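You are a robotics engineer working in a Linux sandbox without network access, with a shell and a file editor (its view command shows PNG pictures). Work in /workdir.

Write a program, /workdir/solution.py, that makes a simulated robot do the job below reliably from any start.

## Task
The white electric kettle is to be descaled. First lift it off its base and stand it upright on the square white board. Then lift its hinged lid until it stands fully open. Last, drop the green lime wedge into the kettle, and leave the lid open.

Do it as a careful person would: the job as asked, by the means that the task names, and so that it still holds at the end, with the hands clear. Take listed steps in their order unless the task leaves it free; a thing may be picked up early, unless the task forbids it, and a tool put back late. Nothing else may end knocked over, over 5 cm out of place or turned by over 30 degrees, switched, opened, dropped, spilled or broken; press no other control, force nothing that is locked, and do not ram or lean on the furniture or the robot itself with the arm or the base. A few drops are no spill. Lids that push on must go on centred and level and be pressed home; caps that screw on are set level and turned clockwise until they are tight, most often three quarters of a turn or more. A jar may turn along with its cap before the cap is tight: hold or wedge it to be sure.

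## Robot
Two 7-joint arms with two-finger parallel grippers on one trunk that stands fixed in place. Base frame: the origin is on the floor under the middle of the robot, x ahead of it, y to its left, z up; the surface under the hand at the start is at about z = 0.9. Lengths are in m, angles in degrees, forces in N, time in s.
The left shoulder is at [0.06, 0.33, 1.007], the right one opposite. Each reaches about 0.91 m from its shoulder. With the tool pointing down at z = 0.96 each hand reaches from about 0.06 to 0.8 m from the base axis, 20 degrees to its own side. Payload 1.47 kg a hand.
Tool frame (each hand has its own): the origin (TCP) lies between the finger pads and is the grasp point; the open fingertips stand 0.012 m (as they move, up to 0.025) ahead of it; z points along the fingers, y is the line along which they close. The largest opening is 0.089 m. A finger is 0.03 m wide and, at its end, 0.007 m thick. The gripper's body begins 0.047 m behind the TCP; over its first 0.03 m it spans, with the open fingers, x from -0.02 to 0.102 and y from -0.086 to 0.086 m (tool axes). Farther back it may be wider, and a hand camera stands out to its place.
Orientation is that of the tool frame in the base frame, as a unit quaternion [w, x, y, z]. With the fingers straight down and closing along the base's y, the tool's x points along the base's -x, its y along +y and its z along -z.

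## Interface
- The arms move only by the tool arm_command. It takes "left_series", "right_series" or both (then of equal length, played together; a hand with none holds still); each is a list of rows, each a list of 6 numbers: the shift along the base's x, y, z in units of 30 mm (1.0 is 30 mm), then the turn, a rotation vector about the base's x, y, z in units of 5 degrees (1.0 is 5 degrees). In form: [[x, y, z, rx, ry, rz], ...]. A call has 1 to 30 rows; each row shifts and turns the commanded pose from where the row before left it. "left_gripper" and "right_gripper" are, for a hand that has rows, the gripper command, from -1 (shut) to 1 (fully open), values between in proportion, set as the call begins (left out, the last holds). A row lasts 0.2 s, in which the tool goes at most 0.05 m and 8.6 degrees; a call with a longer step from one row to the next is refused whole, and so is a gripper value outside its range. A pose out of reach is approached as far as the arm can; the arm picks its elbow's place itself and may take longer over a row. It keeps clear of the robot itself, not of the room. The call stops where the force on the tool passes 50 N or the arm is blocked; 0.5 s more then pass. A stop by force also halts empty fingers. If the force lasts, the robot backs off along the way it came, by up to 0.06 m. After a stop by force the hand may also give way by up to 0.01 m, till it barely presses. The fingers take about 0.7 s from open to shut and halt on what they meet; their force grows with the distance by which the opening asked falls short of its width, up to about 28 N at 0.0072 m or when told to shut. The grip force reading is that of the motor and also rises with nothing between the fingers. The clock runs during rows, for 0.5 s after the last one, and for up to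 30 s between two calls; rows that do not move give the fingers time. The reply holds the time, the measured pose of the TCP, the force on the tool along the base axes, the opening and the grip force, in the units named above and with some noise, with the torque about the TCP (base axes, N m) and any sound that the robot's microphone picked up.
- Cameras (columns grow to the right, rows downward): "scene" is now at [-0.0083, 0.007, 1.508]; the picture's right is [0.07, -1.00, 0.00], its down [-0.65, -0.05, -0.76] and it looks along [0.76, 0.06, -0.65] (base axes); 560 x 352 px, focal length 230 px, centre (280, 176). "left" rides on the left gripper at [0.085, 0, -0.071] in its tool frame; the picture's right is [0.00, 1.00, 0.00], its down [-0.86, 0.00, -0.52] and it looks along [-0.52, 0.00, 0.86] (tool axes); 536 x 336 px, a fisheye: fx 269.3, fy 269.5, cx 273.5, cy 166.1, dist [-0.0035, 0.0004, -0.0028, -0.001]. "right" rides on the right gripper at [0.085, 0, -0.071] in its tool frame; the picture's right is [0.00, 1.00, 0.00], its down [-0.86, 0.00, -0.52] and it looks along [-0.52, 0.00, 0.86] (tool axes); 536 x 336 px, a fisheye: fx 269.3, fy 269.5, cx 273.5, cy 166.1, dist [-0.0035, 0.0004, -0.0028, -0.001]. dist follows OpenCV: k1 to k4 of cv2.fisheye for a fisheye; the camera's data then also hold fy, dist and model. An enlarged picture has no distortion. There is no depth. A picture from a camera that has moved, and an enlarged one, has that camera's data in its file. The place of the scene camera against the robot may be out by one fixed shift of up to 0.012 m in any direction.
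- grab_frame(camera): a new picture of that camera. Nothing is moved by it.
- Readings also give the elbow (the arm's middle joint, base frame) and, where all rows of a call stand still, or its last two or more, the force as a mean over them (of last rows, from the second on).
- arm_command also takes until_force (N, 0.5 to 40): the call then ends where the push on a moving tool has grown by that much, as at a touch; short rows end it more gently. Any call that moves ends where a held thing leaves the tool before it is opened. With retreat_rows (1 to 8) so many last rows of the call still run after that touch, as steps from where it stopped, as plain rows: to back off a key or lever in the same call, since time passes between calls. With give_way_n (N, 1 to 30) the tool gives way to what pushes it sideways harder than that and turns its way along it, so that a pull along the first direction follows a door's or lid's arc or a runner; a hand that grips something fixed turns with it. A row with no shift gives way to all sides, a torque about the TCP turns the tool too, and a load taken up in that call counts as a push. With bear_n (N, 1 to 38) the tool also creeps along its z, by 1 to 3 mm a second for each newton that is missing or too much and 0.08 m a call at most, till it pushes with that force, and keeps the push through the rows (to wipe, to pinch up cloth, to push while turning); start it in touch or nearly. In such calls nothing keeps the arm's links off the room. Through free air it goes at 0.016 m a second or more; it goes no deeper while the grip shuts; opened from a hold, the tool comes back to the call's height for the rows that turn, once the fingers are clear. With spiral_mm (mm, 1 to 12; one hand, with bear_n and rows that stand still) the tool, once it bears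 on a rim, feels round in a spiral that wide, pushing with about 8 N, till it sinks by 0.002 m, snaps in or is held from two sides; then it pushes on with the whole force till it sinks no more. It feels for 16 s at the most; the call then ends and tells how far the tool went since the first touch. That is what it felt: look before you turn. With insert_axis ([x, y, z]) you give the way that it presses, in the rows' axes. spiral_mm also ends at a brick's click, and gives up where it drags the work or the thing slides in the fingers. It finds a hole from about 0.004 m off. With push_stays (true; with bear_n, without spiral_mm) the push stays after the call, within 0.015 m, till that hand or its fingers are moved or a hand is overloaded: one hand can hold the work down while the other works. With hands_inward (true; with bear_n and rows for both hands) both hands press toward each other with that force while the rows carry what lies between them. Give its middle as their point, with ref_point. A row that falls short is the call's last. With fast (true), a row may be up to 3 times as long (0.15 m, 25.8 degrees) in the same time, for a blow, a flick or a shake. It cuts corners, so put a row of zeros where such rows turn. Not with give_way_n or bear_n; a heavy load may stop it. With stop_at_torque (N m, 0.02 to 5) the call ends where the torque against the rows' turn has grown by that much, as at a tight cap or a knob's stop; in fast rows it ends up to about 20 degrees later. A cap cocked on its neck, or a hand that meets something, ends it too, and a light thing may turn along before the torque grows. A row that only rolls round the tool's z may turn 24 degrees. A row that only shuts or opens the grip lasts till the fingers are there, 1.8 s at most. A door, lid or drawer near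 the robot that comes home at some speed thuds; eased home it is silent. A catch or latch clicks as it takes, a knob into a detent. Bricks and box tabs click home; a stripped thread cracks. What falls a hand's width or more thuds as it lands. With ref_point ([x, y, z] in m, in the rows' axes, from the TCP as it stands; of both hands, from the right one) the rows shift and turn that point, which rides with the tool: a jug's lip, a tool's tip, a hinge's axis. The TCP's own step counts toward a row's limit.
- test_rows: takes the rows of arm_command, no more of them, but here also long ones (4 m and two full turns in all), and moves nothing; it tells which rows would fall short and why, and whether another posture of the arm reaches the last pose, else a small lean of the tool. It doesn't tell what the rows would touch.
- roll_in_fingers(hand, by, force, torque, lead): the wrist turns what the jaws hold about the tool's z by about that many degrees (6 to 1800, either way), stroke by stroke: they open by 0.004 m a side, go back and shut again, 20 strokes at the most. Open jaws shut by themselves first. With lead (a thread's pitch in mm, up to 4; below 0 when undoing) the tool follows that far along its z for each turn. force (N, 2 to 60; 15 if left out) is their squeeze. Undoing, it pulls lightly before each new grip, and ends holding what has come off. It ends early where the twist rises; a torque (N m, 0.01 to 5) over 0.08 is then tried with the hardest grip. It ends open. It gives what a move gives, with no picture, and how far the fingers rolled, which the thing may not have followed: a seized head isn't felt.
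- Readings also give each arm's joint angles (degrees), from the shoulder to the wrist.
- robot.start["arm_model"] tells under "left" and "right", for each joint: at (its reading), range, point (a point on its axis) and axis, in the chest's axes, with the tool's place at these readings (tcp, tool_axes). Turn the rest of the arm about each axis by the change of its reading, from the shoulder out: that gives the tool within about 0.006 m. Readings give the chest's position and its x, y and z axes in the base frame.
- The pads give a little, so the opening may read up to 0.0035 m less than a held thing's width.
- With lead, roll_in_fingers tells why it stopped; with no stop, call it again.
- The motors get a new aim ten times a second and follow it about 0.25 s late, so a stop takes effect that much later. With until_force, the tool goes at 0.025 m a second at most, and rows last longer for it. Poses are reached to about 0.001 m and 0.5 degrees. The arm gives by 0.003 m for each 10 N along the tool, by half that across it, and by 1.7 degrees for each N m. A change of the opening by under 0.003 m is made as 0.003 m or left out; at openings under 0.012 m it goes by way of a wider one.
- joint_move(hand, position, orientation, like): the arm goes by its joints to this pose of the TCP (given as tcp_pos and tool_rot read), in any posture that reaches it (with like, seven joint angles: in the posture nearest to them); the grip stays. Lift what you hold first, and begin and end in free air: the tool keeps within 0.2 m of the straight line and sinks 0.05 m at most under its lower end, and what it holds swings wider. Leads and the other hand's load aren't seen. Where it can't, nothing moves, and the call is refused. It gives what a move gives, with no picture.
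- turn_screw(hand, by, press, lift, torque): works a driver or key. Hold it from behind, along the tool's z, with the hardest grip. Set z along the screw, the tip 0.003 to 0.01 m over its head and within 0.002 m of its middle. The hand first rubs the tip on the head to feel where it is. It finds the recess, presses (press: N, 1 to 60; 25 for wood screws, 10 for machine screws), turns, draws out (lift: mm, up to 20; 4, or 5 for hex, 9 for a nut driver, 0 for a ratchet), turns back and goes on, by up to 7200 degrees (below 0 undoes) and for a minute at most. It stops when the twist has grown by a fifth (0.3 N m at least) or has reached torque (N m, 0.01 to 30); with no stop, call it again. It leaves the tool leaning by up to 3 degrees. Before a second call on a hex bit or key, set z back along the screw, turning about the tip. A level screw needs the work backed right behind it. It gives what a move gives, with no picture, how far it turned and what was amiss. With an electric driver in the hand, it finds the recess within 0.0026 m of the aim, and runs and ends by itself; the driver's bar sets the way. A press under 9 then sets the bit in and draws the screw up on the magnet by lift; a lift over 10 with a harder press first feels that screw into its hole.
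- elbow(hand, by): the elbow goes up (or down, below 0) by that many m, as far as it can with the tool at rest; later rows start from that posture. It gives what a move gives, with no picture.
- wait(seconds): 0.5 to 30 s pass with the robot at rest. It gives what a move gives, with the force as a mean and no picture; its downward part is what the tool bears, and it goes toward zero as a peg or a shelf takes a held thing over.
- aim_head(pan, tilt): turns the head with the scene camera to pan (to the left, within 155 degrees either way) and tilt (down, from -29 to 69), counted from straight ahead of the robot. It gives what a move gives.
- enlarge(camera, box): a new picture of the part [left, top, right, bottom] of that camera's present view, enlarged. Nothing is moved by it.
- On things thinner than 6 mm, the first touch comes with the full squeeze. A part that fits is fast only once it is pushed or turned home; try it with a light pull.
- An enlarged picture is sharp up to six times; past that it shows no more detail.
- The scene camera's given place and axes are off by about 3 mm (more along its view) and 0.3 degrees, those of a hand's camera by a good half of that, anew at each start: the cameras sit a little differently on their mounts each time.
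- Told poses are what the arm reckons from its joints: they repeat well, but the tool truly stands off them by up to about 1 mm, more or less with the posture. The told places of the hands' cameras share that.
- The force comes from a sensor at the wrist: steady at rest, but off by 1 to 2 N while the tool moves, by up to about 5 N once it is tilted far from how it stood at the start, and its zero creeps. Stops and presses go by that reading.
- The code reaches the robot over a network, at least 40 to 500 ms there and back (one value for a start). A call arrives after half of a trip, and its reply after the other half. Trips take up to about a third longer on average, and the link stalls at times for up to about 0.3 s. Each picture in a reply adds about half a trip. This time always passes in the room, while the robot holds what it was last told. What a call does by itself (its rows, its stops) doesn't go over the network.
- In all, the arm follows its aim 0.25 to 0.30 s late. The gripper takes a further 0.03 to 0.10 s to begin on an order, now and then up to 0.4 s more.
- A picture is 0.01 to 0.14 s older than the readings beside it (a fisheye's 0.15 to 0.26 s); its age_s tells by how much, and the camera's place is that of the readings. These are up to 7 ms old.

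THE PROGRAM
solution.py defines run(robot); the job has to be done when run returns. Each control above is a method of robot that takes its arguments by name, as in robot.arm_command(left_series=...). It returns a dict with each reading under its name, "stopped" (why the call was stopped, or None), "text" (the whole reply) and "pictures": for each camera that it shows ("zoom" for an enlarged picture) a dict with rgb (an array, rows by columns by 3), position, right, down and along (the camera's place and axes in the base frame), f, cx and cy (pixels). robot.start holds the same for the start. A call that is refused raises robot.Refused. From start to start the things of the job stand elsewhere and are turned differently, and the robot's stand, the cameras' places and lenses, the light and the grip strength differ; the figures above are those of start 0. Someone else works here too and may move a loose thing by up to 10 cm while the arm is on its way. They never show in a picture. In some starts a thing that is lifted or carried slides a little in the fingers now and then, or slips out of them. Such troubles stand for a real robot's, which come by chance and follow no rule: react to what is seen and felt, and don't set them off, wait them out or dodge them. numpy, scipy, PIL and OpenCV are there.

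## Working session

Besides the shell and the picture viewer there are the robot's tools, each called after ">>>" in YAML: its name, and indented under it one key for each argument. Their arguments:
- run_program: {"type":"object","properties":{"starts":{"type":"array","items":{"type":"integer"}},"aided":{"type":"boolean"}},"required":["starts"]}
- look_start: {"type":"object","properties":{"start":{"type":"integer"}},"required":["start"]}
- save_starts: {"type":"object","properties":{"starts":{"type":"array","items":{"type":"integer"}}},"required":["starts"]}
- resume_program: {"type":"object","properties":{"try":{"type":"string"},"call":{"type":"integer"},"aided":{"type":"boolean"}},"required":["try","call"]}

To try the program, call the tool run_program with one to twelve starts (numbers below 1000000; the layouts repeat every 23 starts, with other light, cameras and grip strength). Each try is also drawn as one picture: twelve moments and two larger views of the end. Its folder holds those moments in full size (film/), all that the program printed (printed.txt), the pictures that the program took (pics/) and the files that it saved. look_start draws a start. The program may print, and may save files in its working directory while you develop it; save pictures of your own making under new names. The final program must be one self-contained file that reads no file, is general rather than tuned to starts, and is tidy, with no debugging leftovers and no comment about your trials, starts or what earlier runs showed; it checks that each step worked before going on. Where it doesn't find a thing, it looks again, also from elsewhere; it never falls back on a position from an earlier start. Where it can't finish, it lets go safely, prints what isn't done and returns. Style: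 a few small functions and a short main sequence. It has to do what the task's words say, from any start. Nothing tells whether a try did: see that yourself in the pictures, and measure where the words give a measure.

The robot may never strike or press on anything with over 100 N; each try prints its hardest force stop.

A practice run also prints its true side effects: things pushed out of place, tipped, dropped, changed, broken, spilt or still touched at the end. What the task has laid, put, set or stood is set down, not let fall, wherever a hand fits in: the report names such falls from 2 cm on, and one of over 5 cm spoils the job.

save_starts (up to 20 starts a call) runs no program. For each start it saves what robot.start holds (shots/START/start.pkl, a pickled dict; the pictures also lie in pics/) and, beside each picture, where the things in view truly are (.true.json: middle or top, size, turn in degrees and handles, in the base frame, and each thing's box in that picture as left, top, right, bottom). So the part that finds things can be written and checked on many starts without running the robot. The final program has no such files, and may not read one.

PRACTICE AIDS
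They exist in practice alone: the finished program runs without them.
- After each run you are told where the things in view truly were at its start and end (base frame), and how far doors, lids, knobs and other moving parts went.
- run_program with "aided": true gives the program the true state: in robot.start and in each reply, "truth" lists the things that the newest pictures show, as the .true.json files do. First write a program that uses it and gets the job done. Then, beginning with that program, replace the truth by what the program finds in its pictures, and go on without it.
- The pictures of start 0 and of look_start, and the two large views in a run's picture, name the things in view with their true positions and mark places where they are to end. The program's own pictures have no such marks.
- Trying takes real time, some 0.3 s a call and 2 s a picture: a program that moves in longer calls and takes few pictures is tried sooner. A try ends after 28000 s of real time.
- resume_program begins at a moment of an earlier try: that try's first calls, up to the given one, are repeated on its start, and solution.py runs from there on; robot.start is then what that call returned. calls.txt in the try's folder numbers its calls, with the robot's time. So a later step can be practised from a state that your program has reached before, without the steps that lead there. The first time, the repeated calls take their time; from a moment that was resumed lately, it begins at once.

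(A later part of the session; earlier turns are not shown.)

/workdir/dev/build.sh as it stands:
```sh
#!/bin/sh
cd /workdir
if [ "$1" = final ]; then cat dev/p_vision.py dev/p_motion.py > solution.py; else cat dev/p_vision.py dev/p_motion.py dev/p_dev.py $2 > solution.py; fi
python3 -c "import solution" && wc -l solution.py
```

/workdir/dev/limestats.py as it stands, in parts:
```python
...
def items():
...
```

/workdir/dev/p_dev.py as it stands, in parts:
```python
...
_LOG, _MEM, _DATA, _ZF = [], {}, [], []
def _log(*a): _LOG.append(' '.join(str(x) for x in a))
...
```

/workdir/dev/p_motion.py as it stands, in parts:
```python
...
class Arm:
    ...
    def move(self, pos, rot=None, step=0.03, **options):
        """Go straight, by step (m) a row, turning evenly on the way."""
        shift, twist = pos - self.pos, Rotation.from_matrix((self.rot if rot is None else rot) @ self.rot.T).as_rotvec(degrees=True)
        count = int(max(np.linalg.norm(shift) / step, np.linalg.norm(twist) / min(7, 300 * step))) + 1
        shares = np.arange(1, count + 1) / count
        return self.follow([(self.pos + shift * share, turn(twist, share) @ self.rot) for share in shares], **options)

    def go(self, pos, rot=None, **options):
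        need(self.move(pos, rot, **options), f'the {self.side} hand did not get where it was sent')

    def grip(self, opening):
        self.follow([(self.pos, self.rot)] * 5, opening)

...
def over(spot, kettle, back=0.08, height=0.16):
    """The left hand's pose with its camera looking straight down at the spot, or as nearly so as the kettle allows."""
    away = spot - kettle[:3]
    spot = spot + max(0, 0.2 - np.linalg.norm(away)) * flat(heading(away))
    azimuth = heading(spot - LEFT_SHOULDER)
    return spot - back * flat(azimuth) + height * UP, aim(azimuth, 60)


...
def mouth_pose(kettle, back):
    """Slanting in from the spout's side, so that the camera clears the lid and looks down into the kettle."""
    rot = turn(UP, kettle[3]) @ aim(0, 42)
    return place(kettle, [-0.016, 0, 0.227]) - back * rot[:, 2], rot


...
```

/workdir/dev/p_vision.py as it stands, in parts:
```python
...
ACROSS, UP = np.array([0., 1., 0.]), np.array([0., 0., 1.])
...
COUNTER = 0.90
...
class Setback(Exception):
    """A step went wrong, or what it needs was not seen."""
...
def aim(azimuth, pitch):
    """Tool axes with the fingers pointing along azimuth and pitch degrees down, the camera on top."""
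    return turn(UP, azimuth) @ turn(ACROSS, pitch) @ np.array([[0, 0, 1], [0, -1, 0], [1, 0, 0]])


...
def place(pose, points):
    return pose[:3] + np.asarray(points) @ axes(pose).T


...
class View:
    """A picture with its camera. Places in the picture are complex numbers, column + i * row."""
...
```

>>> run_program:
  starts: [7,12,13,20,24,27]
  aided: true

```text
start 7: the program ran to its end; ended at 216 s after 119 calls; force stops 0; side effects: none; picture: runs/016_start7/film.png
truly, at the start (base frame, m): electric kettle middle [0.804, -0.318, 1.017], turned -117.0 degrees; pineapple board middle [0.43, -0.03, 0.906], turned -90.0 degrees; kettle lid middle [0.815, -0.299, 1.116], turned to -0.0 degrees (shut 0.0, open 85.0); lime wedge middle [0.688, 0.155, 0.911], turned 26.0 degrees; urn spigot middle [0.585, 0.006, 1.08], turned to 0.0 degrees (shut 0.0, open 60.0); urn lid middle [0.715, -0.095, 1.285], turned -128.0 degrees
truly, at the end (base frame, m): electric kettle middle [0.431, -0.057, 1.011], turned -83.0 degrees; pineapple board middle [0.43, -0.03, 0.906], turned -90.0 degrees; kettle lid middle [0.433, -0.073, 1.16], turned to 84.5 degrees (shut 0.0, open 85.0); blender lid middle [0.753, -0.496, 1.267], turned -98.0 degrees; blender dial middle [0.671, -0.457, 0.974], turned to 0.0 degrees (shut 0.0, open 90.0); blender jar middle [0.749, -0.52, 1.139], turned -98.0 degrees; blender rotor middle [0.753, -0.496, 1.052], turned to 0.0 degrees (shut 0.0, open 360.0)
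truly, parts that move: kettle lid turns from 0 (shut) to 85 (open) degrees: -0 at the start, -0 to 85 on the way, 84.5 at the end; urn spigot turns from 0 (shut) to 60 (open) degrees: 0 at the start, 0 to 0 on the way, 0 at the end; blender dial turns from 0 (shut) to 90 (open) degrees: 0 at the start, 0 to 0 on the way, 0 at the end; blender rotor turns from 0 (shut) to 360 (open) degrees: 0 at the start, 0 to 0 on the way, 0 at the end; kettle switch turns from 0 (shut) to 14 (open) degrees: 0 at the start, 0 to 0 on the way, 0 at the end; urn switch turns from -12 (shut) to 12 (open) degrees: -12 at the start, -12 to -12 on the way, -12 at the end
Done.

start 12: the program ran to its end; ended at 210 s after 124 calls; force stops 0; side effects: none; picture: runs/016_start12/film.png
truly, at the start (base frame, m): electric kettle middle [0.804, -0.318, 1.017], turned -117.0 degrees; pineapple board middle [0.43, -0.03, 0.906], turned -90.0 degrees; kettle lid middle [0.815, -0.299, 1.116], turned to -0.0 degrees (shut 0.0, open 85.0); lime wedge middle [0.387, 0.171, 0.911], turned -93.0 degrees; urn spigot middle [0.585, 0.006, 1.08], turned to 0.0 degrees (shut 0.0, open 60.0); urn lid middle [0.715, -0.095, 1.285], turned -128.0 degrees
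truly, at the end (base frame, m): electric kettle middle [0.426, -0.053, 1.011], turned -84.0 degrees; pineapple board middle [0.43, -0.03, 0.906], turned -90.0 degrees; kettle lid middle [0.427, -0.069, 1.16], turned to 84.3 degrees (shut 0.0, open 85.0); blender lid middle [0.753, -0.496, 1.267], turned -98.0 degrees; blender dial middle [0.671, -0.457, 0.974], turned to 0.0 degrees (shut 0.0, open 90.0); blender jar middle [0.749, -0.52, 1.139], turned -98.0 degrees; blender rotor middle [0.753, -0.496, 1.052], turned to 0.0 degrees (shut 0.0, open 360.0)
truly, parts that move: kettle lid turns from 0 (shut) to 85 (open) degrees: -0 at the start, -0 to 85 on the way, 84.3 at the end; urn spigot turns from 0 (shut) to 60 (open) degrees: 0 at the start, 0 to 0 on the way, 0 at the end; blender dial turns from 0 (shut) to 90 (open) degrees: 0 at the start, 0 to 0 on the way, 0 at the end; blender rotor turns from 0 (shut) to 360 (open) degrees: 0 at the start, 0 to 0 on the way, 0 at the end; kettle switch turns from 0 (shut) to 14 (open) degrees: 0 at the start, 0 to 0 on the way, 0 at the end; urn switch turns from -12 (shut) to 12 (open) degrees: -12 at the start, -12 to -12 on the way, -12 at the end
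Done.

start 13: the program ran to its end; ended at 198 s after 122 calls; force stops 0; side effects: none; picture: runs/016_start13/film.png
truly, at the start (base frame, m): electric kettle middle [0.804, -0.318, 1.017], turned -117.0 degrees; pineapple board middle [0.43, -0.03, 0.906], turned -90.0 degrees; kettle lid middle [0.815, -0.299, 1.116], turned to -0.0 degrees (shut 0.0, open 85.0); lime wedge middle [0.527, 0.188, 0.911], turned -83.0 degrees; urn spigot middle [0.585, 0.006, 1.08], turned to 0.0 degrees (shut 0.0, open 60.0); urn lid middle [0.715, -0.095, 1.285], turned -128.0 degrees
truly, at the end (base frame, m): electric kettle middle [0.428, -0.056, 1.011], turned -83.0 degrees; pineapple board middle [0.43, -0.03, 0.906], turned -90.0 degrees; kettle lid middle [0.43, -0.073, 1.16], turned to 84.7 degrees (shut 0.0, open 85.0); blender lid middle [0.753, -0.496, 1.267], turned -98.0 degrees; blender dial middle [0.671, -0.457, 0.974], turned to 0.0 degrees (shut 0.0, open 90.0); blender jar middle [0.749, -0.52, 1.139], turned -98.0 degrees; blender rotor middle [0.753, -0.496, 1.052], turned to 0.0 degrees (shut 0.0, open 360.0)
truly, parts that move: kettle lid turns from 0 (shut) to 85 (open) degrees: -0 at the start, -0 to 85 on the way, 84.7 at the end; urn spigot turns from 0 (shut) to 60 (open) degrees: 0 at the start, 0 to 0 on the way, 0 at the end; blender dial turns from 0 (shut) to 90 (open) degrees: 0 at the start, 0 to 0 on the way, 0 at the end; blender rotor turns from 0 (shut) to 360 (open) degrees: 0 at the start, 0 to 0 on the way, 0 at the end; kettle switch turns from 0 (shut) to 14 (open) degrees: 0 at the start, 0 to 0 on the way, 0 at the end; urn switch turns from -12 (shut) to 12 (open) degrees: -12 at the start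, -12 to -12 on the way, -12 at the end
Done.

start 20: the program ran to its end; ended at 201 s after 122 calls; force stops 0; side effects: none; picture: runs/016_start20/film.png
truly, at the start (base frame, m): electric kettle middle [0.804, -0.318, 1.017], turned -117.0 degrees; pineapple board middle [0.43, -0.03, 0.906], turned -90.0 degrees; kettle lid middle [0.815, -0.299, 1.116], turned to -0.0 degrees (shut 0.0, open 85.0); lime wedge middle [0.731, 0.299, 0.911], turned -65.0 degrees; urn spigot middle [0.585, 0.006, 1.08], turned to 0.0 degrees (shut 0.0, open 60.0); urn lid middle [0.715, -0.095, 1.285], turned -128.0 degrees
truly, at the end (base frame, m): electric kettle middle [0.429, -0.061, 1.011], turned -84.0 degrees; pineapple board middle [0.43, -0.03, 0.906], turned -90.0 degrees; kettle lid middle [0.43, -0.077, 1.16], turned to 84.4 degrees (shut 0.0, open 85.0); blender lid middle [0.753, -0.496, 1.267], turned -98.0 degrees; blender dial middle [0.671, -0.457, 0.974], turned to 0.0 degrees (shut 0.0, open 90.0); blender jar middle [0.749, -0.52, 1.139], turned -98.0 degrees; blender rotor middle [0.753, -0.496, 1.052], turned to 0.0 degrees (shut 0.0, open 360.0)
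truly, parts that move: kettle lid turns from 0 (shut) to 85 (open) degrees: -0 at the start, -0 to 85 on the way, 84.4 at the end; urn spigot turns from 0 (shut) to 60 (open) degrees: 0 at the start, 0 to 0 on the way, 0 at the end; blender dial turns from 0 (shut) to 90 (open) degrees: 0 at the start, 0 to 0 on the way, 0 at the end; blender rotor turns from 0 (shut) to 360 (open) degrees: 0 at the start, 0 to 0 on the way, 0 at the end; kettle switch turns from 0 (shut) to 14 (open) degrees: 0 at the start, 0 to 0 on the way, 0 at the end; urn switch turns from -12 (shut) to 12 (open) degrees: -12 at the start, -12 to -12 on the way, -12 at the end
Done.

start 24: the program ran to its end; ended at 293 s after 150 calls; force stops 0; side effects: none; picture: runs/016_start24/film.png
truly, at the start (base frame, m): electric kettle middle [0.804, -0.318, 1.017], turned -117.0 degrees; pineapple board middle [0.43, -0.03, 0.906], turned -90.0 degrees; kettle lid middle [0.815, -0.299, 1.116], turned to -0.0 degrees (shut 0.0, open 85.0); lime wedge middle [0.493, 0.392, 0.911], turned 176.0 degrees; urn spigot middle [0.585, 0.006, 1.08], turned to 0.0 degrees (shut 0.0, open 60.0); urn lid middle [0.715, -0.095, 1.285], turned -128.0 degrees
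truly, at the end (base frame, m): electric kettle middle [0.434, -0.058, 1.011], turned -83.0 degrees; pineapple board middle [0.43, -0.03, 0.906], turned -90.0 degrees; kettle lid middle [0.436, -0.074, 1.16], turned to 84.2 degrees (shut 0.0, open 85.0); blender lid middle [0.752, -0.496, 1.267], turned -98.0 degrees; blender dial middle [0.67, -0.458, 0.974], turned to 0.0 degrees (shut 0.0, open 90.0); blender jar middle [0.749, -0.52, 1.139], turned -98.0 degrees; blender rotor middle [0.752, -0.496, 1.052], turned to -0.0 degrees (shut 0.0, open 360.0)
truly, parts that move: kettle lid turns from 0 (shut) to 85 (open) degrees: -0 at the start, -0 to 85 on the way, 84.2 at the end; urn spigot turns from 0 (shut) to 60 (open) degrees: 0 at the start, 0 to 0 on the way, 0 at the end; blender dial turns from 0 (shut) to 90 (open) degrees: 0 at the start, 0 to 0 on the way, 0 at the end; blender rotor turns from 0 (shut) to 360 (open) degrees: 0 at the start, 0 to 0 on the way, -0 at the end; kettle switch turns from 0 (shut) to 14 (open) degrees: 0 at the start, 0 to 0 on the way, 0 at the end; urn switch turns from -12 (shut) to 12 (open) degrees: -12 at the start, -12 to -12 on the way, -12 at the end
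Setback: the kettle is not where it was seen
Done.

start 27: the program ran to its end; ended at 225 s after 119 calls; force stops 0; side effects: none; picture: runs/016_start27/film.png
truly, at the start (base frame, m): electric kettle middle [0.804, -0.318, 1.017], turned -117.0 degrees; pineapple board middle [0.43, -0.03, 0.906], turned -90.0 degrees; kettle lid middle [0.815, -0.299, 1.116], turned to -0.0 degrees (shut 0.0, open 85.0); lime wedge middle [0.487, 0.333, 0.911], turned -146.0 degrees; urn spigot middle [0.585, 0.006, 1.08], turned to 0.0 degrees (shut 0.0, open 60.0); urn lid middle [0.715, -0.095, 1.285], turned -128.0 degrees
truly, at the end (base frame, m): electric kettle middle [0.434, -0.06, 1.011], turned -85.0 degrees; pineapple board middle [0.43, -0.03, 0.906], turned -90.0 degrees; kettle lid middle [0.436, -0.076, 1.16], turned to 84.3 degrees (shut 0.0, open 85.0); blender lid middle [0.753, -0.496, 1.267], turned -98.0 degrees; blender dial middle [0.671, -0.457, 0.974], turned to 0.0 degrees (shut 0.0, open 90.0); blender jar middle [0.749, -0.52, 1.139], turned -98.0 degrees; blender rotor middle [0.753, -0.496, 1.052], turned to 0.0 degrees (shut 0.0, open 360.0)
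truly, parts that move: kettle lid turns from 0 (shut) to 85 (open) degrees: -0 at the start, -0 to 85 on the way, 84.3 at the end; urn spigot turns from 0 (shut) to 60 (open) degrees: 0 at the start, 0 to 0 on the way, 0 at the end; blender dial turns from 0 (shut) to 90 (open) degrees: 0 at the start, 0 to 0 on the way, 0 at the end; blender rotor turns from 0 (shut) to 360 (open) degrees: 0 at the start, 0 to 0 on the way, 0 at the end; kettle switch turns from 0 (shut) to 14 (open) degrees: 0 at the start, 0 to 0 on the way, 0 at the end; urn switch turns from -12 (shut) to 12 (open) degrees: -12 at the start, -12 to -12 on the way, -12 at the end
Done.
```

```bash
cd /workdir && cut -c1-200 runs/016_start24/log.txt | head -120
```

```text
l 0.0 __init__ [0.3148 0.0597 1.3103] F [0. 0. 0.] w 0.0887 0.0 q [  29    1   18   55    0  124 -133]  
r 0.0 __init__ [ 0.252  -0.1979  1.3102] F [0. 0. 0.] w 0.0887 0.2 q [  55  -26  -10   79   -5  126 -137]  
l 2.3 move<park [0.2992 0.3208 1.2801] F [ 0.2 -0.2 -0.2] w 0.0887 0.0 q [  20  -30   -9   89   -5  120 -170]  
l 4.9 swing<park [0.3002 0.3208 1.28  ] F [ 0.3  0.4 -0.4] w 0.0887 0.0 q [-34 -44 -16 128  62 112 -92]  
l 6.7 grip<park [0.3002 0.3206 1.28  ] F [ 0.   0.2 -0.4] w 0.0887 0.1 q [-34 -44 -16 128  62 112 -92]  
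r 9.2 move<park [ 0.3503 -0.48    1.2392] F [0.3 0.1 0.3] w 0.0887 0.1 q [  72  -48  -42   86  -38  127 -164]  
r 13.1 swing<park [ 0.3505 -0.4799  1.2401] F [ 0.5 -0.1 -0.7] w 0.0887 0.1 q [-16 -57 -11 133   3  60 -16]  
r 15.0 grip<park [ 0.3505 -0.4799  1.2402] F [ 0.6 -0.2 -0.8] w 0.0887 0.2 q [-16 -57 -11 133   3  60 -16]  
  pic 0 scene find_kettle
  pic 1 zoom find_kettle
   is_on_board False  [(0.48, 241), (0.48, 241), (0.48, 241), (0.47, 241), (0.38, 2), (0.37, 342), (0.35, 22)]
   find_kettle (array([  0.8148,  -0.3071,   0.916 , 241.3013,   1.6504,  -0.6225]), 0, False) [ -0.7 -14.9  -2.8  -1.3   0.1   0.3] 
  pic 2 scene find_board
   find_board [ 0.4295 -0.0356  0.912   0.031   0.      0.    ]  
r 31.9 move<lift_kettle<move_kettle [ 0.6043 -0.3614  1.1834] F [ 0.4 -0.3 -0.8] w 0.0887 0.1 q [-21 -20  17 128  -3  18   8]  
  pic 3 right lift_kettle
   fit [  0.8137  -0.2934   0.9223 243.111    1.7796  -0.8457] 0.48 step [-1.1 13.7  6.4  1.8  0.1 -0.2] err [-1.8 -1.1  3.6  0.5  0.2  0.1]
r 35.6 move<lift_kettle<move_kettle [ 0.6784 -0.3509  1.1332] F [ 0.6  0.1 -1.1] w 0.0476 0.0 q [-50  -3  50 113 -48  26  60]  
  pic 4 right lift_kettle
   fit [  0.814   -0.2943   0.9208 242.9035   1.7018  -0.7315] 0.47 step [ 0.3 -0.9 -1.5 -0.2 -0.1  0.1] err [-1.5 -2.1  2.1  0.3  0.2  0.2]
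r 39.3 move<lift_kettle<move_kettle [ 0.7213 -0.3717  1.0958] F [ 0.6 -0.3 -1.3] w 0.0476 0.1 q [-50  13  54 105 -70  31  72]  
  pic 5 right lift_kettle
   fit [  0.8129  -0.2947   0.921  243.0467   1.5836  -0.9226] 0.44 step [-1.2 -0.3  0.1  0.1 -0.1 -0.2] err [-2.6 -2.4  2.2  0.5  0.   0. ]
r 44.6 move<lift_kettle<move_kettle [ 0.7664 -0.3924  1.0608] F [-0.4 -0.2 -1. ] w 0.0476 0.1 q [-43  26  49  96 -79  35  75]  
r 47.0 grip<lift_kettle<move_kettle [ 0.7659 -0.3924  1.0606] F [-0.5  0.7 -1.1] w 0.0228 27.8 q [-42  25  48  96 -80  35  75]  
r 50.1 move<lift_kettle<move_kettle [ 0.7664 -0.393   1.1007] F [  0.8  -0.2 -12.6] w 0.0228 28.2 q [-44  24  52  94 -75  38  68]  
r 51.2 move<lift_kettle<move_kettle [ 0.7664 -0.3931  1.1007] F [  0.6  -0.2 -12.5] w 0.0228 28.0 q [-44  24  52  94 -75  38  68]  
r 56.7 move<carry<move_kettle [ 0.4222 -0.3774  1.1003] F [  0.8   0.  -12.8] w 0.0228 27.8 q [-15 -60  14 162 -18  27  31]  
   TRUE electric kettle [0.804, -0.318, 1.017] -> [0.483, -0.34, 1.031] -155.0 20
  pic 6 left move_kettle
   fit [   0.4716   -0.2803    0.9743 -118.2593    6.7484   -1.513 ] 0.24 step [ 3.9 -1.3 14.8 -1.3  7.3 -1. ] err [-2.7 34.3 41.9 36.9 20.1 14.1]
PRINT Setback: the kettle is not where it was seen
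l 59.9 settle<let_go [0.3003 0.3198 1.28  ] F [ 0.   0.  -0.5] w 0.0887 0.0 q [-34 -44 -16 128  62 112 -92]  
r 61.2 settle<let_go [ 0.4223 -0.3775  1.1002] F [  0.7  -0.4 -12.2] w 0.0228 27.6 q [-15 -60  13 163 -18  26  32]  
r 63.7 move<let_go [ 0.4208 -0.3771  1.0906] F [ 0.2 -0.1 -9.1] w 0.0228 27.9 q [ 12 -59  -9 161 -57  39  60] stopped in row 5 (right hand): the force on the tool changed by as much as was asked; the 
r 65.8 grip<back_off<let_go [ 0.4222 -0.3775  1.0914] F [-1.7 -1.4 -3.3] w 0.0435 1.7 q [ 12 -58  -9 160 -57  40  60]  
r 68.9 move<back_off<let_go [ 0.349  -0.3402  1.1469] F [ 0.8 -0.4 -1. ] w 0.0461 0.1 q [ 20 -73   3 157 -41  61  52]  
r 71.6 move<park [ 0.3497 -0.4793  1.2396] F [ 0.7 -0.4 -0.9] w 0.0461 0.1 q [ 19 -71 -17 140 -48  63  32]  
r 73.7 swing<park [ 0.3501 -0.4794  1.2397] F [ 0.8 -0.2 -0.7] w 0.0461 0.1 q [-17 -57 -10 133   3  60 -17]  
r 76.0 grip<park [ 0.3499 -0.4793  1.2396] F [ 0.8 -0.2 -0.6] w 0.0887 0.0 q [-17 -57 -10 133   3  60 -17]  
   TRUE electric kettle [0.483, -0.34, 1.031] -> [0.431, -0.354, 0.999] -153.0 0
  pic 7 scene find_kettle
  pic 8 zoom find_kettle
   is_on_board False  [(0.48, 207), (0.47, 207), (0.44, 207), (0.42, 208), (0.35, 167), (0.33, 355), (0.33, 354)]
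   find_kettle (array([  0.4419,  -0.3456,   0.9036, 206.7952,   0.3108,  -0.5701]), 0, False) [-11.8  -3.2   3.6  -0.    0.3  -0.5] 
  pic 9 scene find_board
   find_board [ 0.4295 -0.0356  0.912   0.0369  0.      0.    ]  
r 94.4 move<lift_kettle<move_kettle [ 0.2662 -0.2772  1.1752] F [ 0.9 -0.1 -1.2] w 0.0887 0.1 q [-30 -95  33 144  10  79  27]  
  pic 10 right lift_kettle
   fit [  0.4519  -0.3436   0.9034 206.8862   0.1073   0.3099] 0.53 step [10.   2.  -0.2  0.1 -0.2  0.9] err [-1.8 -1.2  3.4  0.1  0.1  0.4]
r 97.9 move<lift_kettle<move_kettle [ 0.3124 -0.3026  1.1139] F [ 1.1 -0.3 -1.4] w 0.0485 0.0 q [-33 -86  47 147   6  74  49]  
  pic 11 right lift_kettle
   fit [  0.4518  -0.3453   0.9028 206.5482  -0.0883   0.868 ] 0.5 step [-0.1 -1.8 -0.6 -0.3 -0.2  0.6] err [-1.9 -3.   2.8 -0.3 -0.1  1. ]
r 101.4 move<lift_kettle<move_kettle [ 0.3346 -0.3462  1.0793] F [ 0.8 -0.1 -1. ] w 0.0485 0.1 q [-35 -84  49 156   7  63  49]  
  pic 12 right lift_kettle
   fit [  0.4507  -0.343    0.903  207.173    0.0934   0.2665] 0.45 step [-1.1  2.3  0.2  0.6  0.2 -0.6] err [-2.9 -0.7  3.   0.3  0.1  0.4]
r 107.0 move<lift_kettle<move_kettle [ 0.3559 -0.39    1.0469] F [ 0.8 -0.1 -1. ] w 0.0485 0.0 q [-38 -80  51 162   8  51  49] stopped in row 7 (right hand): the force on the tool changed by as much a
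r 109.2 grip<lift_kettle<move_kettle [ 0.3558 -0.3898  1.0465] F [ 0.6  0.9 -1.2] w 0.0228 28.5 q [-39 -80  51 162   7  51  49]  
r 112.3 move<lift_kettle<move_kettle [ 0.356  -0.3896  1.0866] F [  0.9  -0.2 -12.6] w 0.0228 28.4 q [-41 -78  45 157   5  54  46]  
r 113.4 move<lift_kettle<move_kettle [ 0.3561 -0.3896  1.0867] F [  0.8  -0.3 -12.5] w 0.0228 28.2 q [-41 -78  45 157   5  54  46]  
r 116.0 move<carry<move_kettle [ 0.3958 -0.42    1.0846] F [  1.   -0.2 -12.6] w 0.0228 27.9 q [-26 -68  18 169   3  24  13]  
   TRUE electric kettle [0.431, -0.354, 0.999] -> [0.438, -0.35, 1.04] -120.0 3
  pic 13 left move_kettle
   fit [   0.4499   -0.3192    0.9467 -120.788     1.0941   -1.1508] 0.53 step [-2.6 12.1  6.2 -1.   1.2 -1.9] err [-0.   4.1  4.7 -0.7 -1.   0.6]
   refind_board [ 0.4301 -0.0285  0.912  -0.1893  0.      0.    ]  
r 131.5 move<carry<move_kettle [ 0.4416 -0.1383  1.0751] F [  1.1  -0.3 -11.6] w 0.0228 27.7 q [ -4 -48  36 159   8  11  18]  
   TRUE electric kettle [0.438, -0.35, 1.04] -> [0.436, -0.057, 1.029] -84.0 1
  pic 14 left move_kettle
   fit [  0.4342  -0.0267   0.9339 -83.8058   1.0851  -0.2106] 0.55 step [ 6.5  0.3 -1.5  1.5  0.9  0.8] err [ 2.1  3.1  3.4  0.4 -0.1  0.5]
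   refind_board [ 0.4318 -0.0275  0.912   1.6427  0.      0.    ]  
r 136.6 move<move_kettle [ 0.4412 -0.1383  1.0579] F [ 1.8  0.1 -7.5] w 0.0228 27.6 q [ -4 -47  38 161   8   7  19] stopped in row 10 (right hand): the force on the tool changed by as much as was aske
r 137.9 settle<move_kettle [ 0.4413 -0.1382  1.058 ] F [ 1.6  0.3 -8.5] w 0.0228 28.0 q [ -4 -47  38 161   8   7  19]  
r 139.0 move<move_kettle [ 0.4416 -0.1378  1.058 ] F [ 0.3 -1.9 -3.6] w 0.0228 27.8 q [ -4 -47  38 161   8   7  19]  
r 140.3 settle<move_kettle [ 0.4414 -0.138   1.058 ] F [ 1.1 -2.2 -0.8] w 0.0228 28.4 q [ -4 -47  38 161   8   7  19]  
r 144.1 grip<back_off<move_kettle [ 0.4409 -0.1395  1.0561] F [ 0.5 -1.3  0.4] w 0.0444 0.2 q [ -4 -47  39 161   8   7  19]  
r 146.4 move<back_off<move_kettle [ 0.3589 -0.1462  1.1099] F [ 0.9 -0.1 -0.1] w 0.0444 0.1 q [  8 -69  31 162   9  31  19]  
r 149.0 move<park [ 0.3505 -0.4808  1.2409] F [ 0.9 -0.3  0.1] w 0.0444 0.0 q [  6 -68 -27 138  -8  53 -26]  
r 150.6 swing<park [ 0.3503 -0.48    1.2397] F [ 1.  -0.1 -0.4] w 0.0444 0.0 q [-17 -57 -10 133   3  60 -17]  
r 152.8 grip<park [ 0.3504 -0.48    1.2395] F [ 0.9 -0.4 -0.2] w 0.0887 0.1 q [-17 -57 -10 133   3  60 -17]  
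   TRUE electric kettle [0.436, -0.057, 1.029] -> [0.436, -0.058, 1.011] -85.0 0
  pic 15 scene find_kettle
  pic 16 zoom find_kettle
   is_on_board True  [(0.59, 275), (0.59, 275), (0.59, 275), (0.58, 275), (0.46, 16), (0.46, 16), (0.45, 152)]
   find_kettle (array([  0.4265,  -0.0406,   0.912 , 275.3763,   0.    ,   0.    ]), 0, True) [-7.3 -8.4 -0.1  0.2 -0.2 -0.1] 
r 163.9 move<open_lid [ 0.3504 -0.48    1.2395] F [ 0.9 -0.4 -0.2] w 0.0887 0.1 q [-17 -57 -10 133   3  60 -17]  
r 168.0 move<open_lid [ 0.4236 -0.012   1.2001] F [0.4 0.  0.8] w 0.032 0.0 q [ -3  13  55  68 -11 105  43]  
  pic 17 right open_lid
   fit [  0.4391  -0.0342   0.9141 275.0891   0.3711   0.7325] 0.54 step [12.6  6.5  2.1 -0.3  0.4  0.7] err [ 5.3 -1.9  2.  -0.1  0.2  0.7]
r 171.3 move<open_lid [ 0.4334 -0.0081  1.1608] F [ 1.2 -0.3  0.1] w 0.032 0.1 q [-7  9 54 78 -8 96 41]  
r 173.8 move<open_lid [ 0.4342 -0.0077  1.1435] F [ 0.4 -0.4  1. ] w 0.032 0.1 q [-8  8 54 82 -6 92 40] stopped in row 9 (right hand): the force on the tool changed by as much as was asked; the comman
r 174.9 move<open_lid [ 0.4342 -0.0077  1.1444] F [ 0.6 -0.2  0.4] w 0.032 0.0 q [-8  7 54 82 -6 92 40]  
r 177.2 grip<open_lid [ 0.4336 -0.0062  1.1461] F [1.  2.5 1.4] w 0.0121 28.0 q [-8  8 54 82 -6 93 40]  
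r 178.5 settle<open_lid [ 0.4336 -0.0063  1.1461] F [0.9 2.5 1.6] w 0.0121 28.4 q [-8  8 54 82 -6 93 40]  
r 180.4 open_lid [ 0.4347 -0.0179  1.1636] F [2.  1.8 0.8] w 0.0121 28.0 q [-17  -5  47  91  17  85  25]  
r 182.3 open_lid [ 0.4358 -0.033   1.1792] F [ 1.7 -0.1 -1.9] w 0.0121 27.6 q [-18 -12  37  99  37  84  11]  
r 184.2 open_lid [ 0.4375 -0.0518  1.1912] F [ 0.8 -0.8 -4.5] w 0.0121 28.1 q [-18 -16  28 107  53  85   0]  
r 186.1 open_lid [ 0.4394 -0.0727  1.1959] F [ 0.9  1.  -3.6] w 0.0121 27.7 q [-18 -17  21 114  66  89 -10]  
r 187.9 open_lid [ 0.4408 -0.0958  1.1954] F [ 1.2  1.5 -3.5] w 0.0121 27.8 q [-18 -15  15 121  77  95 -19]  
r 189.8 open_lid [ 0.4423 -0.1069  1.1927] F [ 1.2 -0.2 -0.2] w 0.0121 27.7 q [-18 -13  12 124  82  99 -24]  
r 191.7 open_lid [ 0.4416 -0.1116  1.1914] F [-0.5  1.4  4.6] w 0.0121 28.0 q [-18 -12  11 126  85 101 -26]  
r 193.8 grip<back_off<open_lid [ 0.4416 -0.1127  1.1901] F [ 0.3 -0.1  1.4] w 0.0204 0.0 q [-18 -12  11 126  85 101 -27]  
r 196.0 move<back_off<open_lid [ 0.4504 -0.2126  1.1944] F [ 0.2 -0.3  1.3] w 0.0204 0.0 q [-24  -6   2 119  77 113 -28]  
r 198.5 move<park [ 0.3489 -0.4793  1.2406] F [0.4 0.  1.5] w 0.0204 0.0 q [-43  14 -18  88  65 153 -32]  
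r 201.3 swing<park [ 0.3502 -0.4799  1.2399] F [ 1.  -0.1  0. ] w 0.0204 0.0 q [-17 -57 -10 133   3  60 -17]  
r 203.8 grip<park [ 0.35   -0.48    1.2404] F [ 0.9 -0.3  0. ] w 0.0887 0.0 q [-17 -57 -10 133   3  60 -17]  
   TRUE electric kettle [0.436, -0.058, 1.011] -> [0.434, -0.058, 1.011] -83.0 0
   TRUE lid 84.2
  pic 18 scene find_kettle
  pic 19 zoom find_kettle
   is_on_board True  [(0.45, 277), (0.45, 277), (0.45, 277), (0.41, 15), (0.41, 13), (0.4, 151), (0.4, 21)]
   find_kettle (array([  0.4253,  -0.0408,   0.912 , 277.111 ,   0.    ,   0.    ]), 83, True) [-5.6 -8.7 -0.2  0.2 -0.4  0. ] 
  pic 20 scene <genexpr>
   find_lime [0.4965 0.3921 0.9   ]  
l 221.0 swing<pick_lime<drop_lime [0.4601 0.33   1.1395] F [-0.2 -0.1 -0.2] w 0.0887 0.1 q [  0 -38   0 133   0  55   0]  
l 222.7 move<pick_lime<drop_lime [0.4172 0.3811 1.0606] F [ 0.  -0.4 -0.1] w 0.0887 0.0 q [ -6 -47  -2 151  -2  46   2]  
  pic 21 left pick_lime
   wedge_near (array([0.4927, 0.4008, 0.9   ]), 177.45495467159407)  
l 225.6 move<pick_lime<drop_lime [0.4137 0.3882 1.0606] F [ 0.   0.  -0.1] w 0.0887 0.0 q [ -6 -48  -2 152  -3  46   2]  
l 228.9 move<pick_lime<drop_lime [0.4936 0.3999 0.9674] F [-0.2  0.   0. ] w 0.074 0.1 q [-26  -6  16 123   2  63  77]  
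  pic 22 left pick_lime
```

View /workdir/runs/016_start24/film.png

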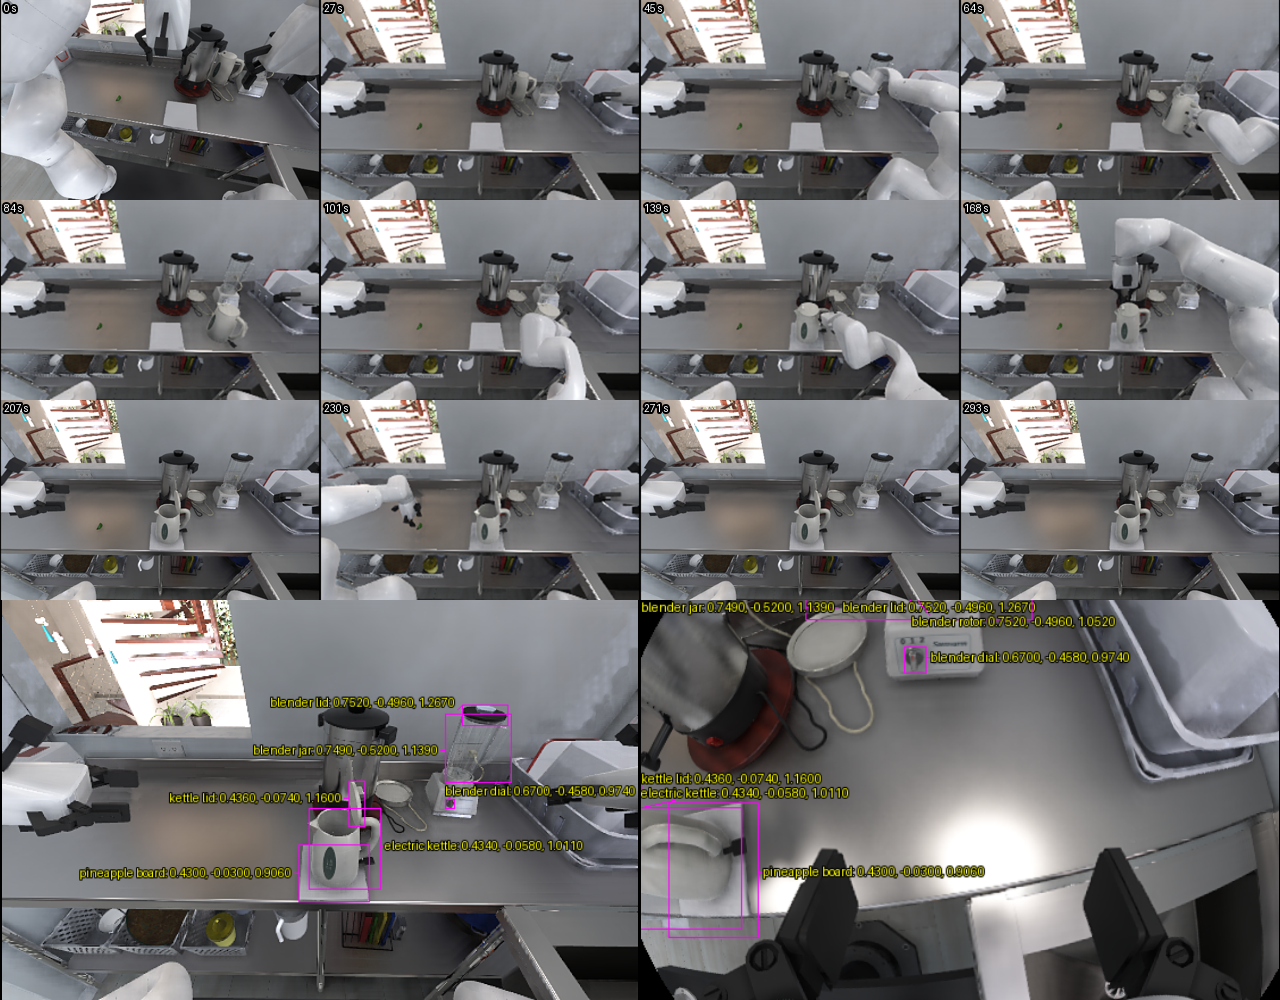

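```bash
cd /workdir && cat > dev/x_fault.py <<'E'

_PLAN = {(0.496, 0.486): (1, 0.5, 'high', 0), (0.493, 0.392): (1, 0.3, 'low', 0.6), (0.497, 0.494): (0, 0.8, 'put', (0.0, 0.125, -90, 45)),
         (0.535, 0.481): (1, 0.8, 'put', (0.03, 0.165, -20, 70)), (0.487, 0.333): (1, 0.1, 'put', (0.1, 0.11, -60, 60)), (0.403, 0.369): (9, 0.25, 'put', (0.34, 0.36, 35, 60))}
_N = {'carry': 0, 'lime': 0}
def _plan():
    if 'plan' not in _N: _N['plan'] = min(_PLAN.items(), key=lambda kv: np.linalg.norm(np.subtract(kv[0], _MEM['lime wedge']['centre'][:2])))[1]
    return _N['plan']
_carry = carry
def carry(hand, kettle, spot, yaw, **k):
    n = _N['carry']; _N['carry'] += 1
    if n == _plan()[0]:
        s = _plan()[1]
        kettle = _carry(hand, kettle, kettle[:3] + s * (np.array(spot) - kettle[:3]), kettle[3] + s * ((yaw - kettle[3] + 180) % 360 - 180), **k)
        _log('FAULT kettle slips'); hand.grip(0.033); hand.grip(0); View(hand.robot.grab_frame(camera='scene'), 'scene')
    return _carry(hand, kettle, spot, yaw, **k)
_bring = bring_lime
def bring_lime(hand, spot, kettle):
    _N['lime'] += 1
    if _N['lime'] > 1: return _bring(hand, spot, kettle)
    kind, arg = _plan()[2:]
    rot = mouth_pose(kettle, 0)[1]; low = place(kettle, [-0.15, 0, 0.07])
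    hand.go(*over(spot, kettle, 0, 0.08))
    if kind == 'high':
        hand.go(low, rot); hand.go(low + 0.15 * UP); _log('FAULT lime drops'); hand.grip(0.06); hand.grip(0)
    elif kind == 'low':
        hand.go(hand.pos + arg * (low - hand.pos), aim(-50, 50)); _log('FAULT lime drops'); hand.grip(0.06); hand.grip(0)
    else:
        spot = np.r_[kettle[:2] + arg[:2], COUNTER]; rot = aim(*arg[2:])
        hand.go(spot + 0.04 * UP - 0.055 * rot[:, 2], rot); hand.go(spot + 0.04 * UP); hand.move(spot + 0.02 * UP, step=0.004, until_force=3)
        _log('FAULT lime put'); hand.grip(0.066); hand.go(hand.pos - 0.07 * rot[:, 2])
    raise Setback('injected')
E
sh dev/build.sh dev dev/x_fault.py
```

```text
701 solution.py
```

>>> run_program:
  starts: [0,1,2,3,4,5]
  aided: true

```text
start 0: the program ran to its end; ended at 276 s after 159 calls; force stops 0; side effects: none; picture: runs/017_start0/film.png
truly, at the start (base frame, m): electric kettle middle [0.804, -0.318, 1.017], turned -117.0 degrees; pineapple board middle [0.43, -0.03, 0.906], turned -90.0 degrees; kettle lid middle [0.815, -0.299, 1.116], turned to -0.0 degrees (shut 0.0, open 85.0); lime wedge middle [0.496, 0.486, 0.911], turned -144.0 degrees; urn spigot middle [0.585, 0.006, 1.08], turned to 0.0 degrees (shut 0.0, open 60.0); urn lid middle [0.715, -0.095, 1.285], turned -128.0 degrees
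truly, at the end (base frame, m): electric kettle middle [0.431, -0.03, 1.011], turned -82.0 degrees; pineapple board middle [0.429, -0.003, 0.906], turned -85.0 degrees; kettle lid middle [0.433, -0.046, 1.16], turned to 84.3 degrees (shut 0.0, open 85.0); blender lid middle [0.753, -0.496, 1.267], turned -98.0 degrees; blender dial middle [0.671, -0.457, 0.974], turned to 0.0 degrees (shut 0.0, open 90.0); blender jar middle [0.749, -0.52, 1.139], turned -98.0 degrees; blender rotor middle [0.753, -0.496, 1.052], turned to 0.0 degrees (shut 0.0, open 360.0)
truly, parts that move: kettle lid turns from 0 (shut) to 85 (open) degrees: -0 at the start, -0 to 85 on the way, 84.3 at the end; urn spigot turns from 0 (shut) to 60 (open) degrees: 0 at the start, 0 to 0 on the way, 0 at the end; blender dial turns from 0 (shut) to 90 (open) degrees: 0 at the start, 0 to 0 on the way, 0 at the end; blender rotor turns from 0 (shut) to 360 (open) degrees: 0 at the start, 0 to 0 on the way, 0 at the end; kettle switch turns from 0 (shut) to 14 (open) degrees: 0 at the start, 0 to 0 on the way, 0 at the end; urn switch turns from -12 (shut) to 12 (open) degrees: -12 at the start, -12 to -12 on the way, -12 at the end
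Setback: injected
Done.

start 1: the program ran to its end; ended at 265 s after 161 calls; force stops 0; side effects: none; picture: runs/017_start1/film.png
truly, at the start (base frame, m): electric kettle middle [0.804, -0.318, 1.017], turned -117.0 degrees; pineapple board middle [0.43, -0.03, 0.906], turned -90.0 degrees; kettle lid middle [0.815, -0.299, 1.116], turned to -0.0 degrees (shut 0.0, open 85.0); lime wedge middle [0.493, 0.392, 0.911], turned 176.0 degrees; urn spigot middle [0.585, 0.006, 1.08], turned to 0.0 degrees (shut 0.0, open 60.0); urn lid middle [0.715, -0.095, 1.285], turned -128.0 degrees
truly, at the end (base frame, m): electric kettle middle [0.425, -0.052, 1.011], turned -82.0 degrees; pineapple board middle [0.43, -0.03, 0.906], turned -90.0 degrees; kettle lid middle [0.428, -0.069, 1.16], turned to 85.0 degrees (shut 0.0, open 85.0); blender lid middle [0.753, -0.496, 1.267], turned -98.0 degrees; blender dial middle [0.671, -0.457, 0.974], turned to 0.0 degrees (shut 0.0, open 90.0); blender jar middle [0.749, -0.52, 1.139], turned -98.0 degrees; blender rotor middle [0.753, -0.496, 1.052], turned to 0.0 degrees (shut 0.0, open 360.0)
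truly, parts that move: kettle lid turns from 0 (shut) to 85 (open) degrees: -0 at the start, -0 to 85 on the way, 85 at the end; urn spigot turns from 0 (shut) to 60 (open) degrees: 0 at the start, 0 to 0 on the way, 0 at the end; blender dial turns from 0 (shut) to 90 (open) degrees: 0 at the start, 0 to 0 on the way, 0 at the end; blender rotor turns from 0 (shut) to 360 (open) degrees: 0 at the start, 0 to 0 on the way, 0 at the end; kettle switch turns from 0 (shut) to 14 (open) degrees: 0 at the start, 0 to 0 on the way, 0 at the end; urn switch turns from -12 (shut) to 12 (open) degrees: -12 at the start, -12 to -12 on the way, -12 at the end
Setback: injected
Done.

start 2: the program ran to its end; ended at 304 s after 186 calls; force stops 0; side effects: none; picture: runs/017_start2/film.png
truly, at the start (base frame, m): electric kettle middle [0.804, -0.318, 1.017], turned -117.0 degrees; pineapple board middle [0.43, -0.03, 0.906], turned -90.0 degrees; kettle lid middle [0.815, -0.299, 1.116], turned to -0.0 degrees (shut 0.0, open 85.0); lime wedge middle [0.497, 0.494, 0.911], turned 158.0 degrees; urn spigot middle [0.585, 0.006, 1.08], turned to 0.0 degrees (shut 0.0, open 60.0); urn lid middle [0.715, -0.095, 1.285], turned -128.0 degrees
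truly, at the end (base frame, m): electric kettle middle [0.434, -0.058, 1.011], turned -85.0 degrees; pineapple board middle [0.432, -0.032, 0.906], turned -91.0 degrees; kettle lid middle [0.435, -0.074, 1.16], turned to 84.1 degrees (shut 0.0, open 85.0); blender lid middle [0.753, -0.496, 1.267], turned -98.0 degrees; blender dial middle [0.671, -0.457, 0.974], turned to 0.0 degrees (shut 0.0, open 90.0); blender jar middle [0.749, -0.52, 1.139], turned -98.0 degrees; blender rotor middle [0.753, -0.496, 1.052], turned to 0.0 degrees (shut 0.0, open 360.0)
truly, parts that move: kettle lid turns from 0 (shut) to 85 (open) degrees: -0 at the start, -0 to 85 on the way, 84.1 at the end; urn spigot turns from 0 (shut) to 60 (open) degrees: 0 at the start, 0 to 0 on the way, 0 at the end; blender dial turns from 0 (shut) to 90 (open) degrees: 0 at the start, 0 to 0 on the way, 0 at the end; blender rotor turns from 0 (shut) to 360 (open) degrees: 0 at the start, 0 to 0 on the way, 0 at the end; kettle switch turns from 0 (shut) to 14 (open) degrees: 0 at the start, 0 to 0 on the way, 0 at the end; urn switch turns from -12 (shut) to 12 (open) degrees: -12 at the start, -12 to -12 on the way, -12 at the end
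Setback: the kettle is not where it was seen
Setback: injected
Done.

start 3: the program ran to its end; ended at 267 s after 153 calls; force stops 0; side effects: none; picture: runs/017_start3/film.png
truly, at the start (base frame, m): electric kettle middle [0.854, -0.318, 1.017], turned -117.0 degrees; pineapple board middle [0.48, -0.03, 0.906], turned -90.0 degrees; kettle lid middle [0.865, -0.299, 1.116], turned to -0.0 degrees (shut 0.0, open 85.0); lime wedge middle [0.535, 0.481, 0.911], turned -10.0 degrees; urn spigot middle [0.635, 0.006, 1.08], turned to 0.0 degrees (shut 0.0, open 60.0)
truly, at the end (base frame, m): electric kettle middle [0.491, -0.06, 1.011], turned -84.0 degrees; pineapple board middle [0.48, -0.03, 0.906], turned -90.0 degrees; kettle lid middle [0.493, -0.076, 1.16], turned to 84.2 degrees (shut 0.0, open 85.0)
truly, parts that move: kettle lid turns from 0 (shut) to 85 (open) degrees: -0 at the start, -0 to 85 on the way, 84.2 at the end; urn spigot turns from 0 (shut) to 60 (open) degrees: 0 at the start, 0 to 0 on the way, 0 at the end; blender rotor turns from 0 (shut) to 360 (open) degrees: 0 at the start, 0 to 0 on the way, 0 at the end; blender dial turns from 0 (shut) to 90 (open) degrees: 0 at the start, 0 to 0 on the way, 0 at the end; kettle switch turns from 0 (shut) to 14 (open) degrees: 0 at the start, 0 to 0 on the way, 0 at the end; urn switch turns from -12 (shut) to 12 (open) degrees: -12 at the start, -12 to -12 on the way, -12 at the end
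Setback: injected
Done.

start 4: the program ran to its end; ended at 317 s after 189 calls; force stops 0; side effects: none; picture: runs/017_start4/film.png
truly, at the start (base frame, m): electric kettle middle [0.804, -0.318, 1.017], turned -117.0 degrees; pineapple board middle [0.43, -0.03, 0.906], turned -90.0 degrees; kettle lid middle [0.815, -0.299, 1.116], turned to -0.0 degrees (shut 0.0, open 85.0); lime wedge middle [0.487, 0.333, 0.911], turned -146.0 degrees; urn spigot middle [0.585, 0.006, 1.08], turned to 0.0 degrees (shut 0.0, open 60.0); urn lid middle [0.715, -0.095, 1.285], turned -128.0 degrees
truly, at the end (base frame, m): electric kettle middle [0.432, -0.054, 1.011], turned -84.0 degrees; pineapple board middle [0.43, -0.03, 0.906], turned -90.0 degrees; kettle lid middle [0.433, -0.07, 1.16], turned to 84.0 degrees (shut 0.0, open 85.0); blender lid middle [0.753, -0.497, 1.267], turned -98.0 degrees; blender dial middle [0.671, -0.457, 0.974], turned to 0.0 degrees (shut 0.0, open 90.0); blender jar middle [0.749, -0.52, 1.139], turned -98.0 degrees; blender rotor middle [0.753, -0.497, 1.052], turned to -0.0 degrees (shut 0.0, open 360.0)
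truly, parts that move: kettle lid turns from 0 (shut) to 85 (open) degrees: -0 at the start, -0 to 85 on the way, 84 at the end; urn spigot turns from 0 (shut) to 60 (open) degrees: 0 at the start, 0 to 0 on the way, 0 at the end; blender dial turns from 0 (shut) to 90 (open) degrees: 0 at the start, 0 to 0 on the way, 0 at the end; blender rotor turns from 0 (shut) to 360 (open) degrees: 0 at the start, 0 to 0 on the way, -0 at the end; kettle switch turns from 0 (shut) to 14 (open) degrees: 0 at the start, 0 to 0 on the way, 0 at the end; urn switch turns from -12 (shut) to 12 (open) degrees: -12 at the start, -12 to -12 on the way, -12 at the end
Setback: the kettle is not where it was seen
Setback: injected
Done.

start 5: the program ran to its end; ended at 264 s after 153 calls; force stops 0; side effects: none; picture: runs/017_start5/film.png
truly, at the start (base frame, m): electric kettle middle [0.804, -0.318, 1.017], turned -117.0 degrees; pineapple board middle [0.43, -0.03, 0.906], turned -90.0 degrees; kettle lid middle [0.815, -0.299, 1.116], turned to -0.0 degrees (shut 0.0, open 85.0); lime wedge middle [0.403, 0.369, 0.911], turned -158.0 degrees; urn spigot middle [0.585, 0.006, 1.08], turned to 0.0 degrees (shut 0.0, open 60.0); urn lid middle [0.715, -0.095, 1.285], turned -128.0 degrees
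truly, at the end (base frame, m): electric kettle middle [0.433, -0.061, 1.011], turned -83.0 degrees; pineapple board middle [0.43, -0.03, 0.906], turned -90.0 degrees; kettle lid middle [0.435, -0.078, 1.16], turned to 84.9 degrees (shut 0.0, open 85.0); blender lid middle [0.753, -0.496, 1.267], turned -98.0 degrees; blender dial middle [0.671, -0.457, 0.974], turned to 0.0 degrees (shut 0.0, open 90.0); blender jar middle [0.749, -0.52, 1.139], turned -98.0 degrees; blender rotor middle [0.753, -0.496, 1.052], turned to 0.0 degrees (shut 0.0, open 360.0)
truly, parts that move: kettle lid turns from 0 (shut) to 85 (open) degrees: -0 at the start, -0 to 85 on the way, 84.9 at the end; urn spigot turns from 0 (shut) to 60 (open) degrees: 0 at the start, 0 to 0 on the way, 0 at the end; blender dial turns from 0 (shut) to 90 (open) degrees: 0 at the start, 0 to 0 on the way, 0 at the end; blender rotor turns from 0 (shut) to 360 (open) degrees: 0 at the start, 0 to 0 on the way, 0 at the end; kettle switch turns from 0 (shut) to 14 (open) degrees: 0 at the start, 0 to 0 on the way, 0 at the end; urn switch turns from -12 (shut) to 12 (open) degrees: -12 at the start, -12 to -12 on the way, -12 at the end
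Setback: injected
Done.
```

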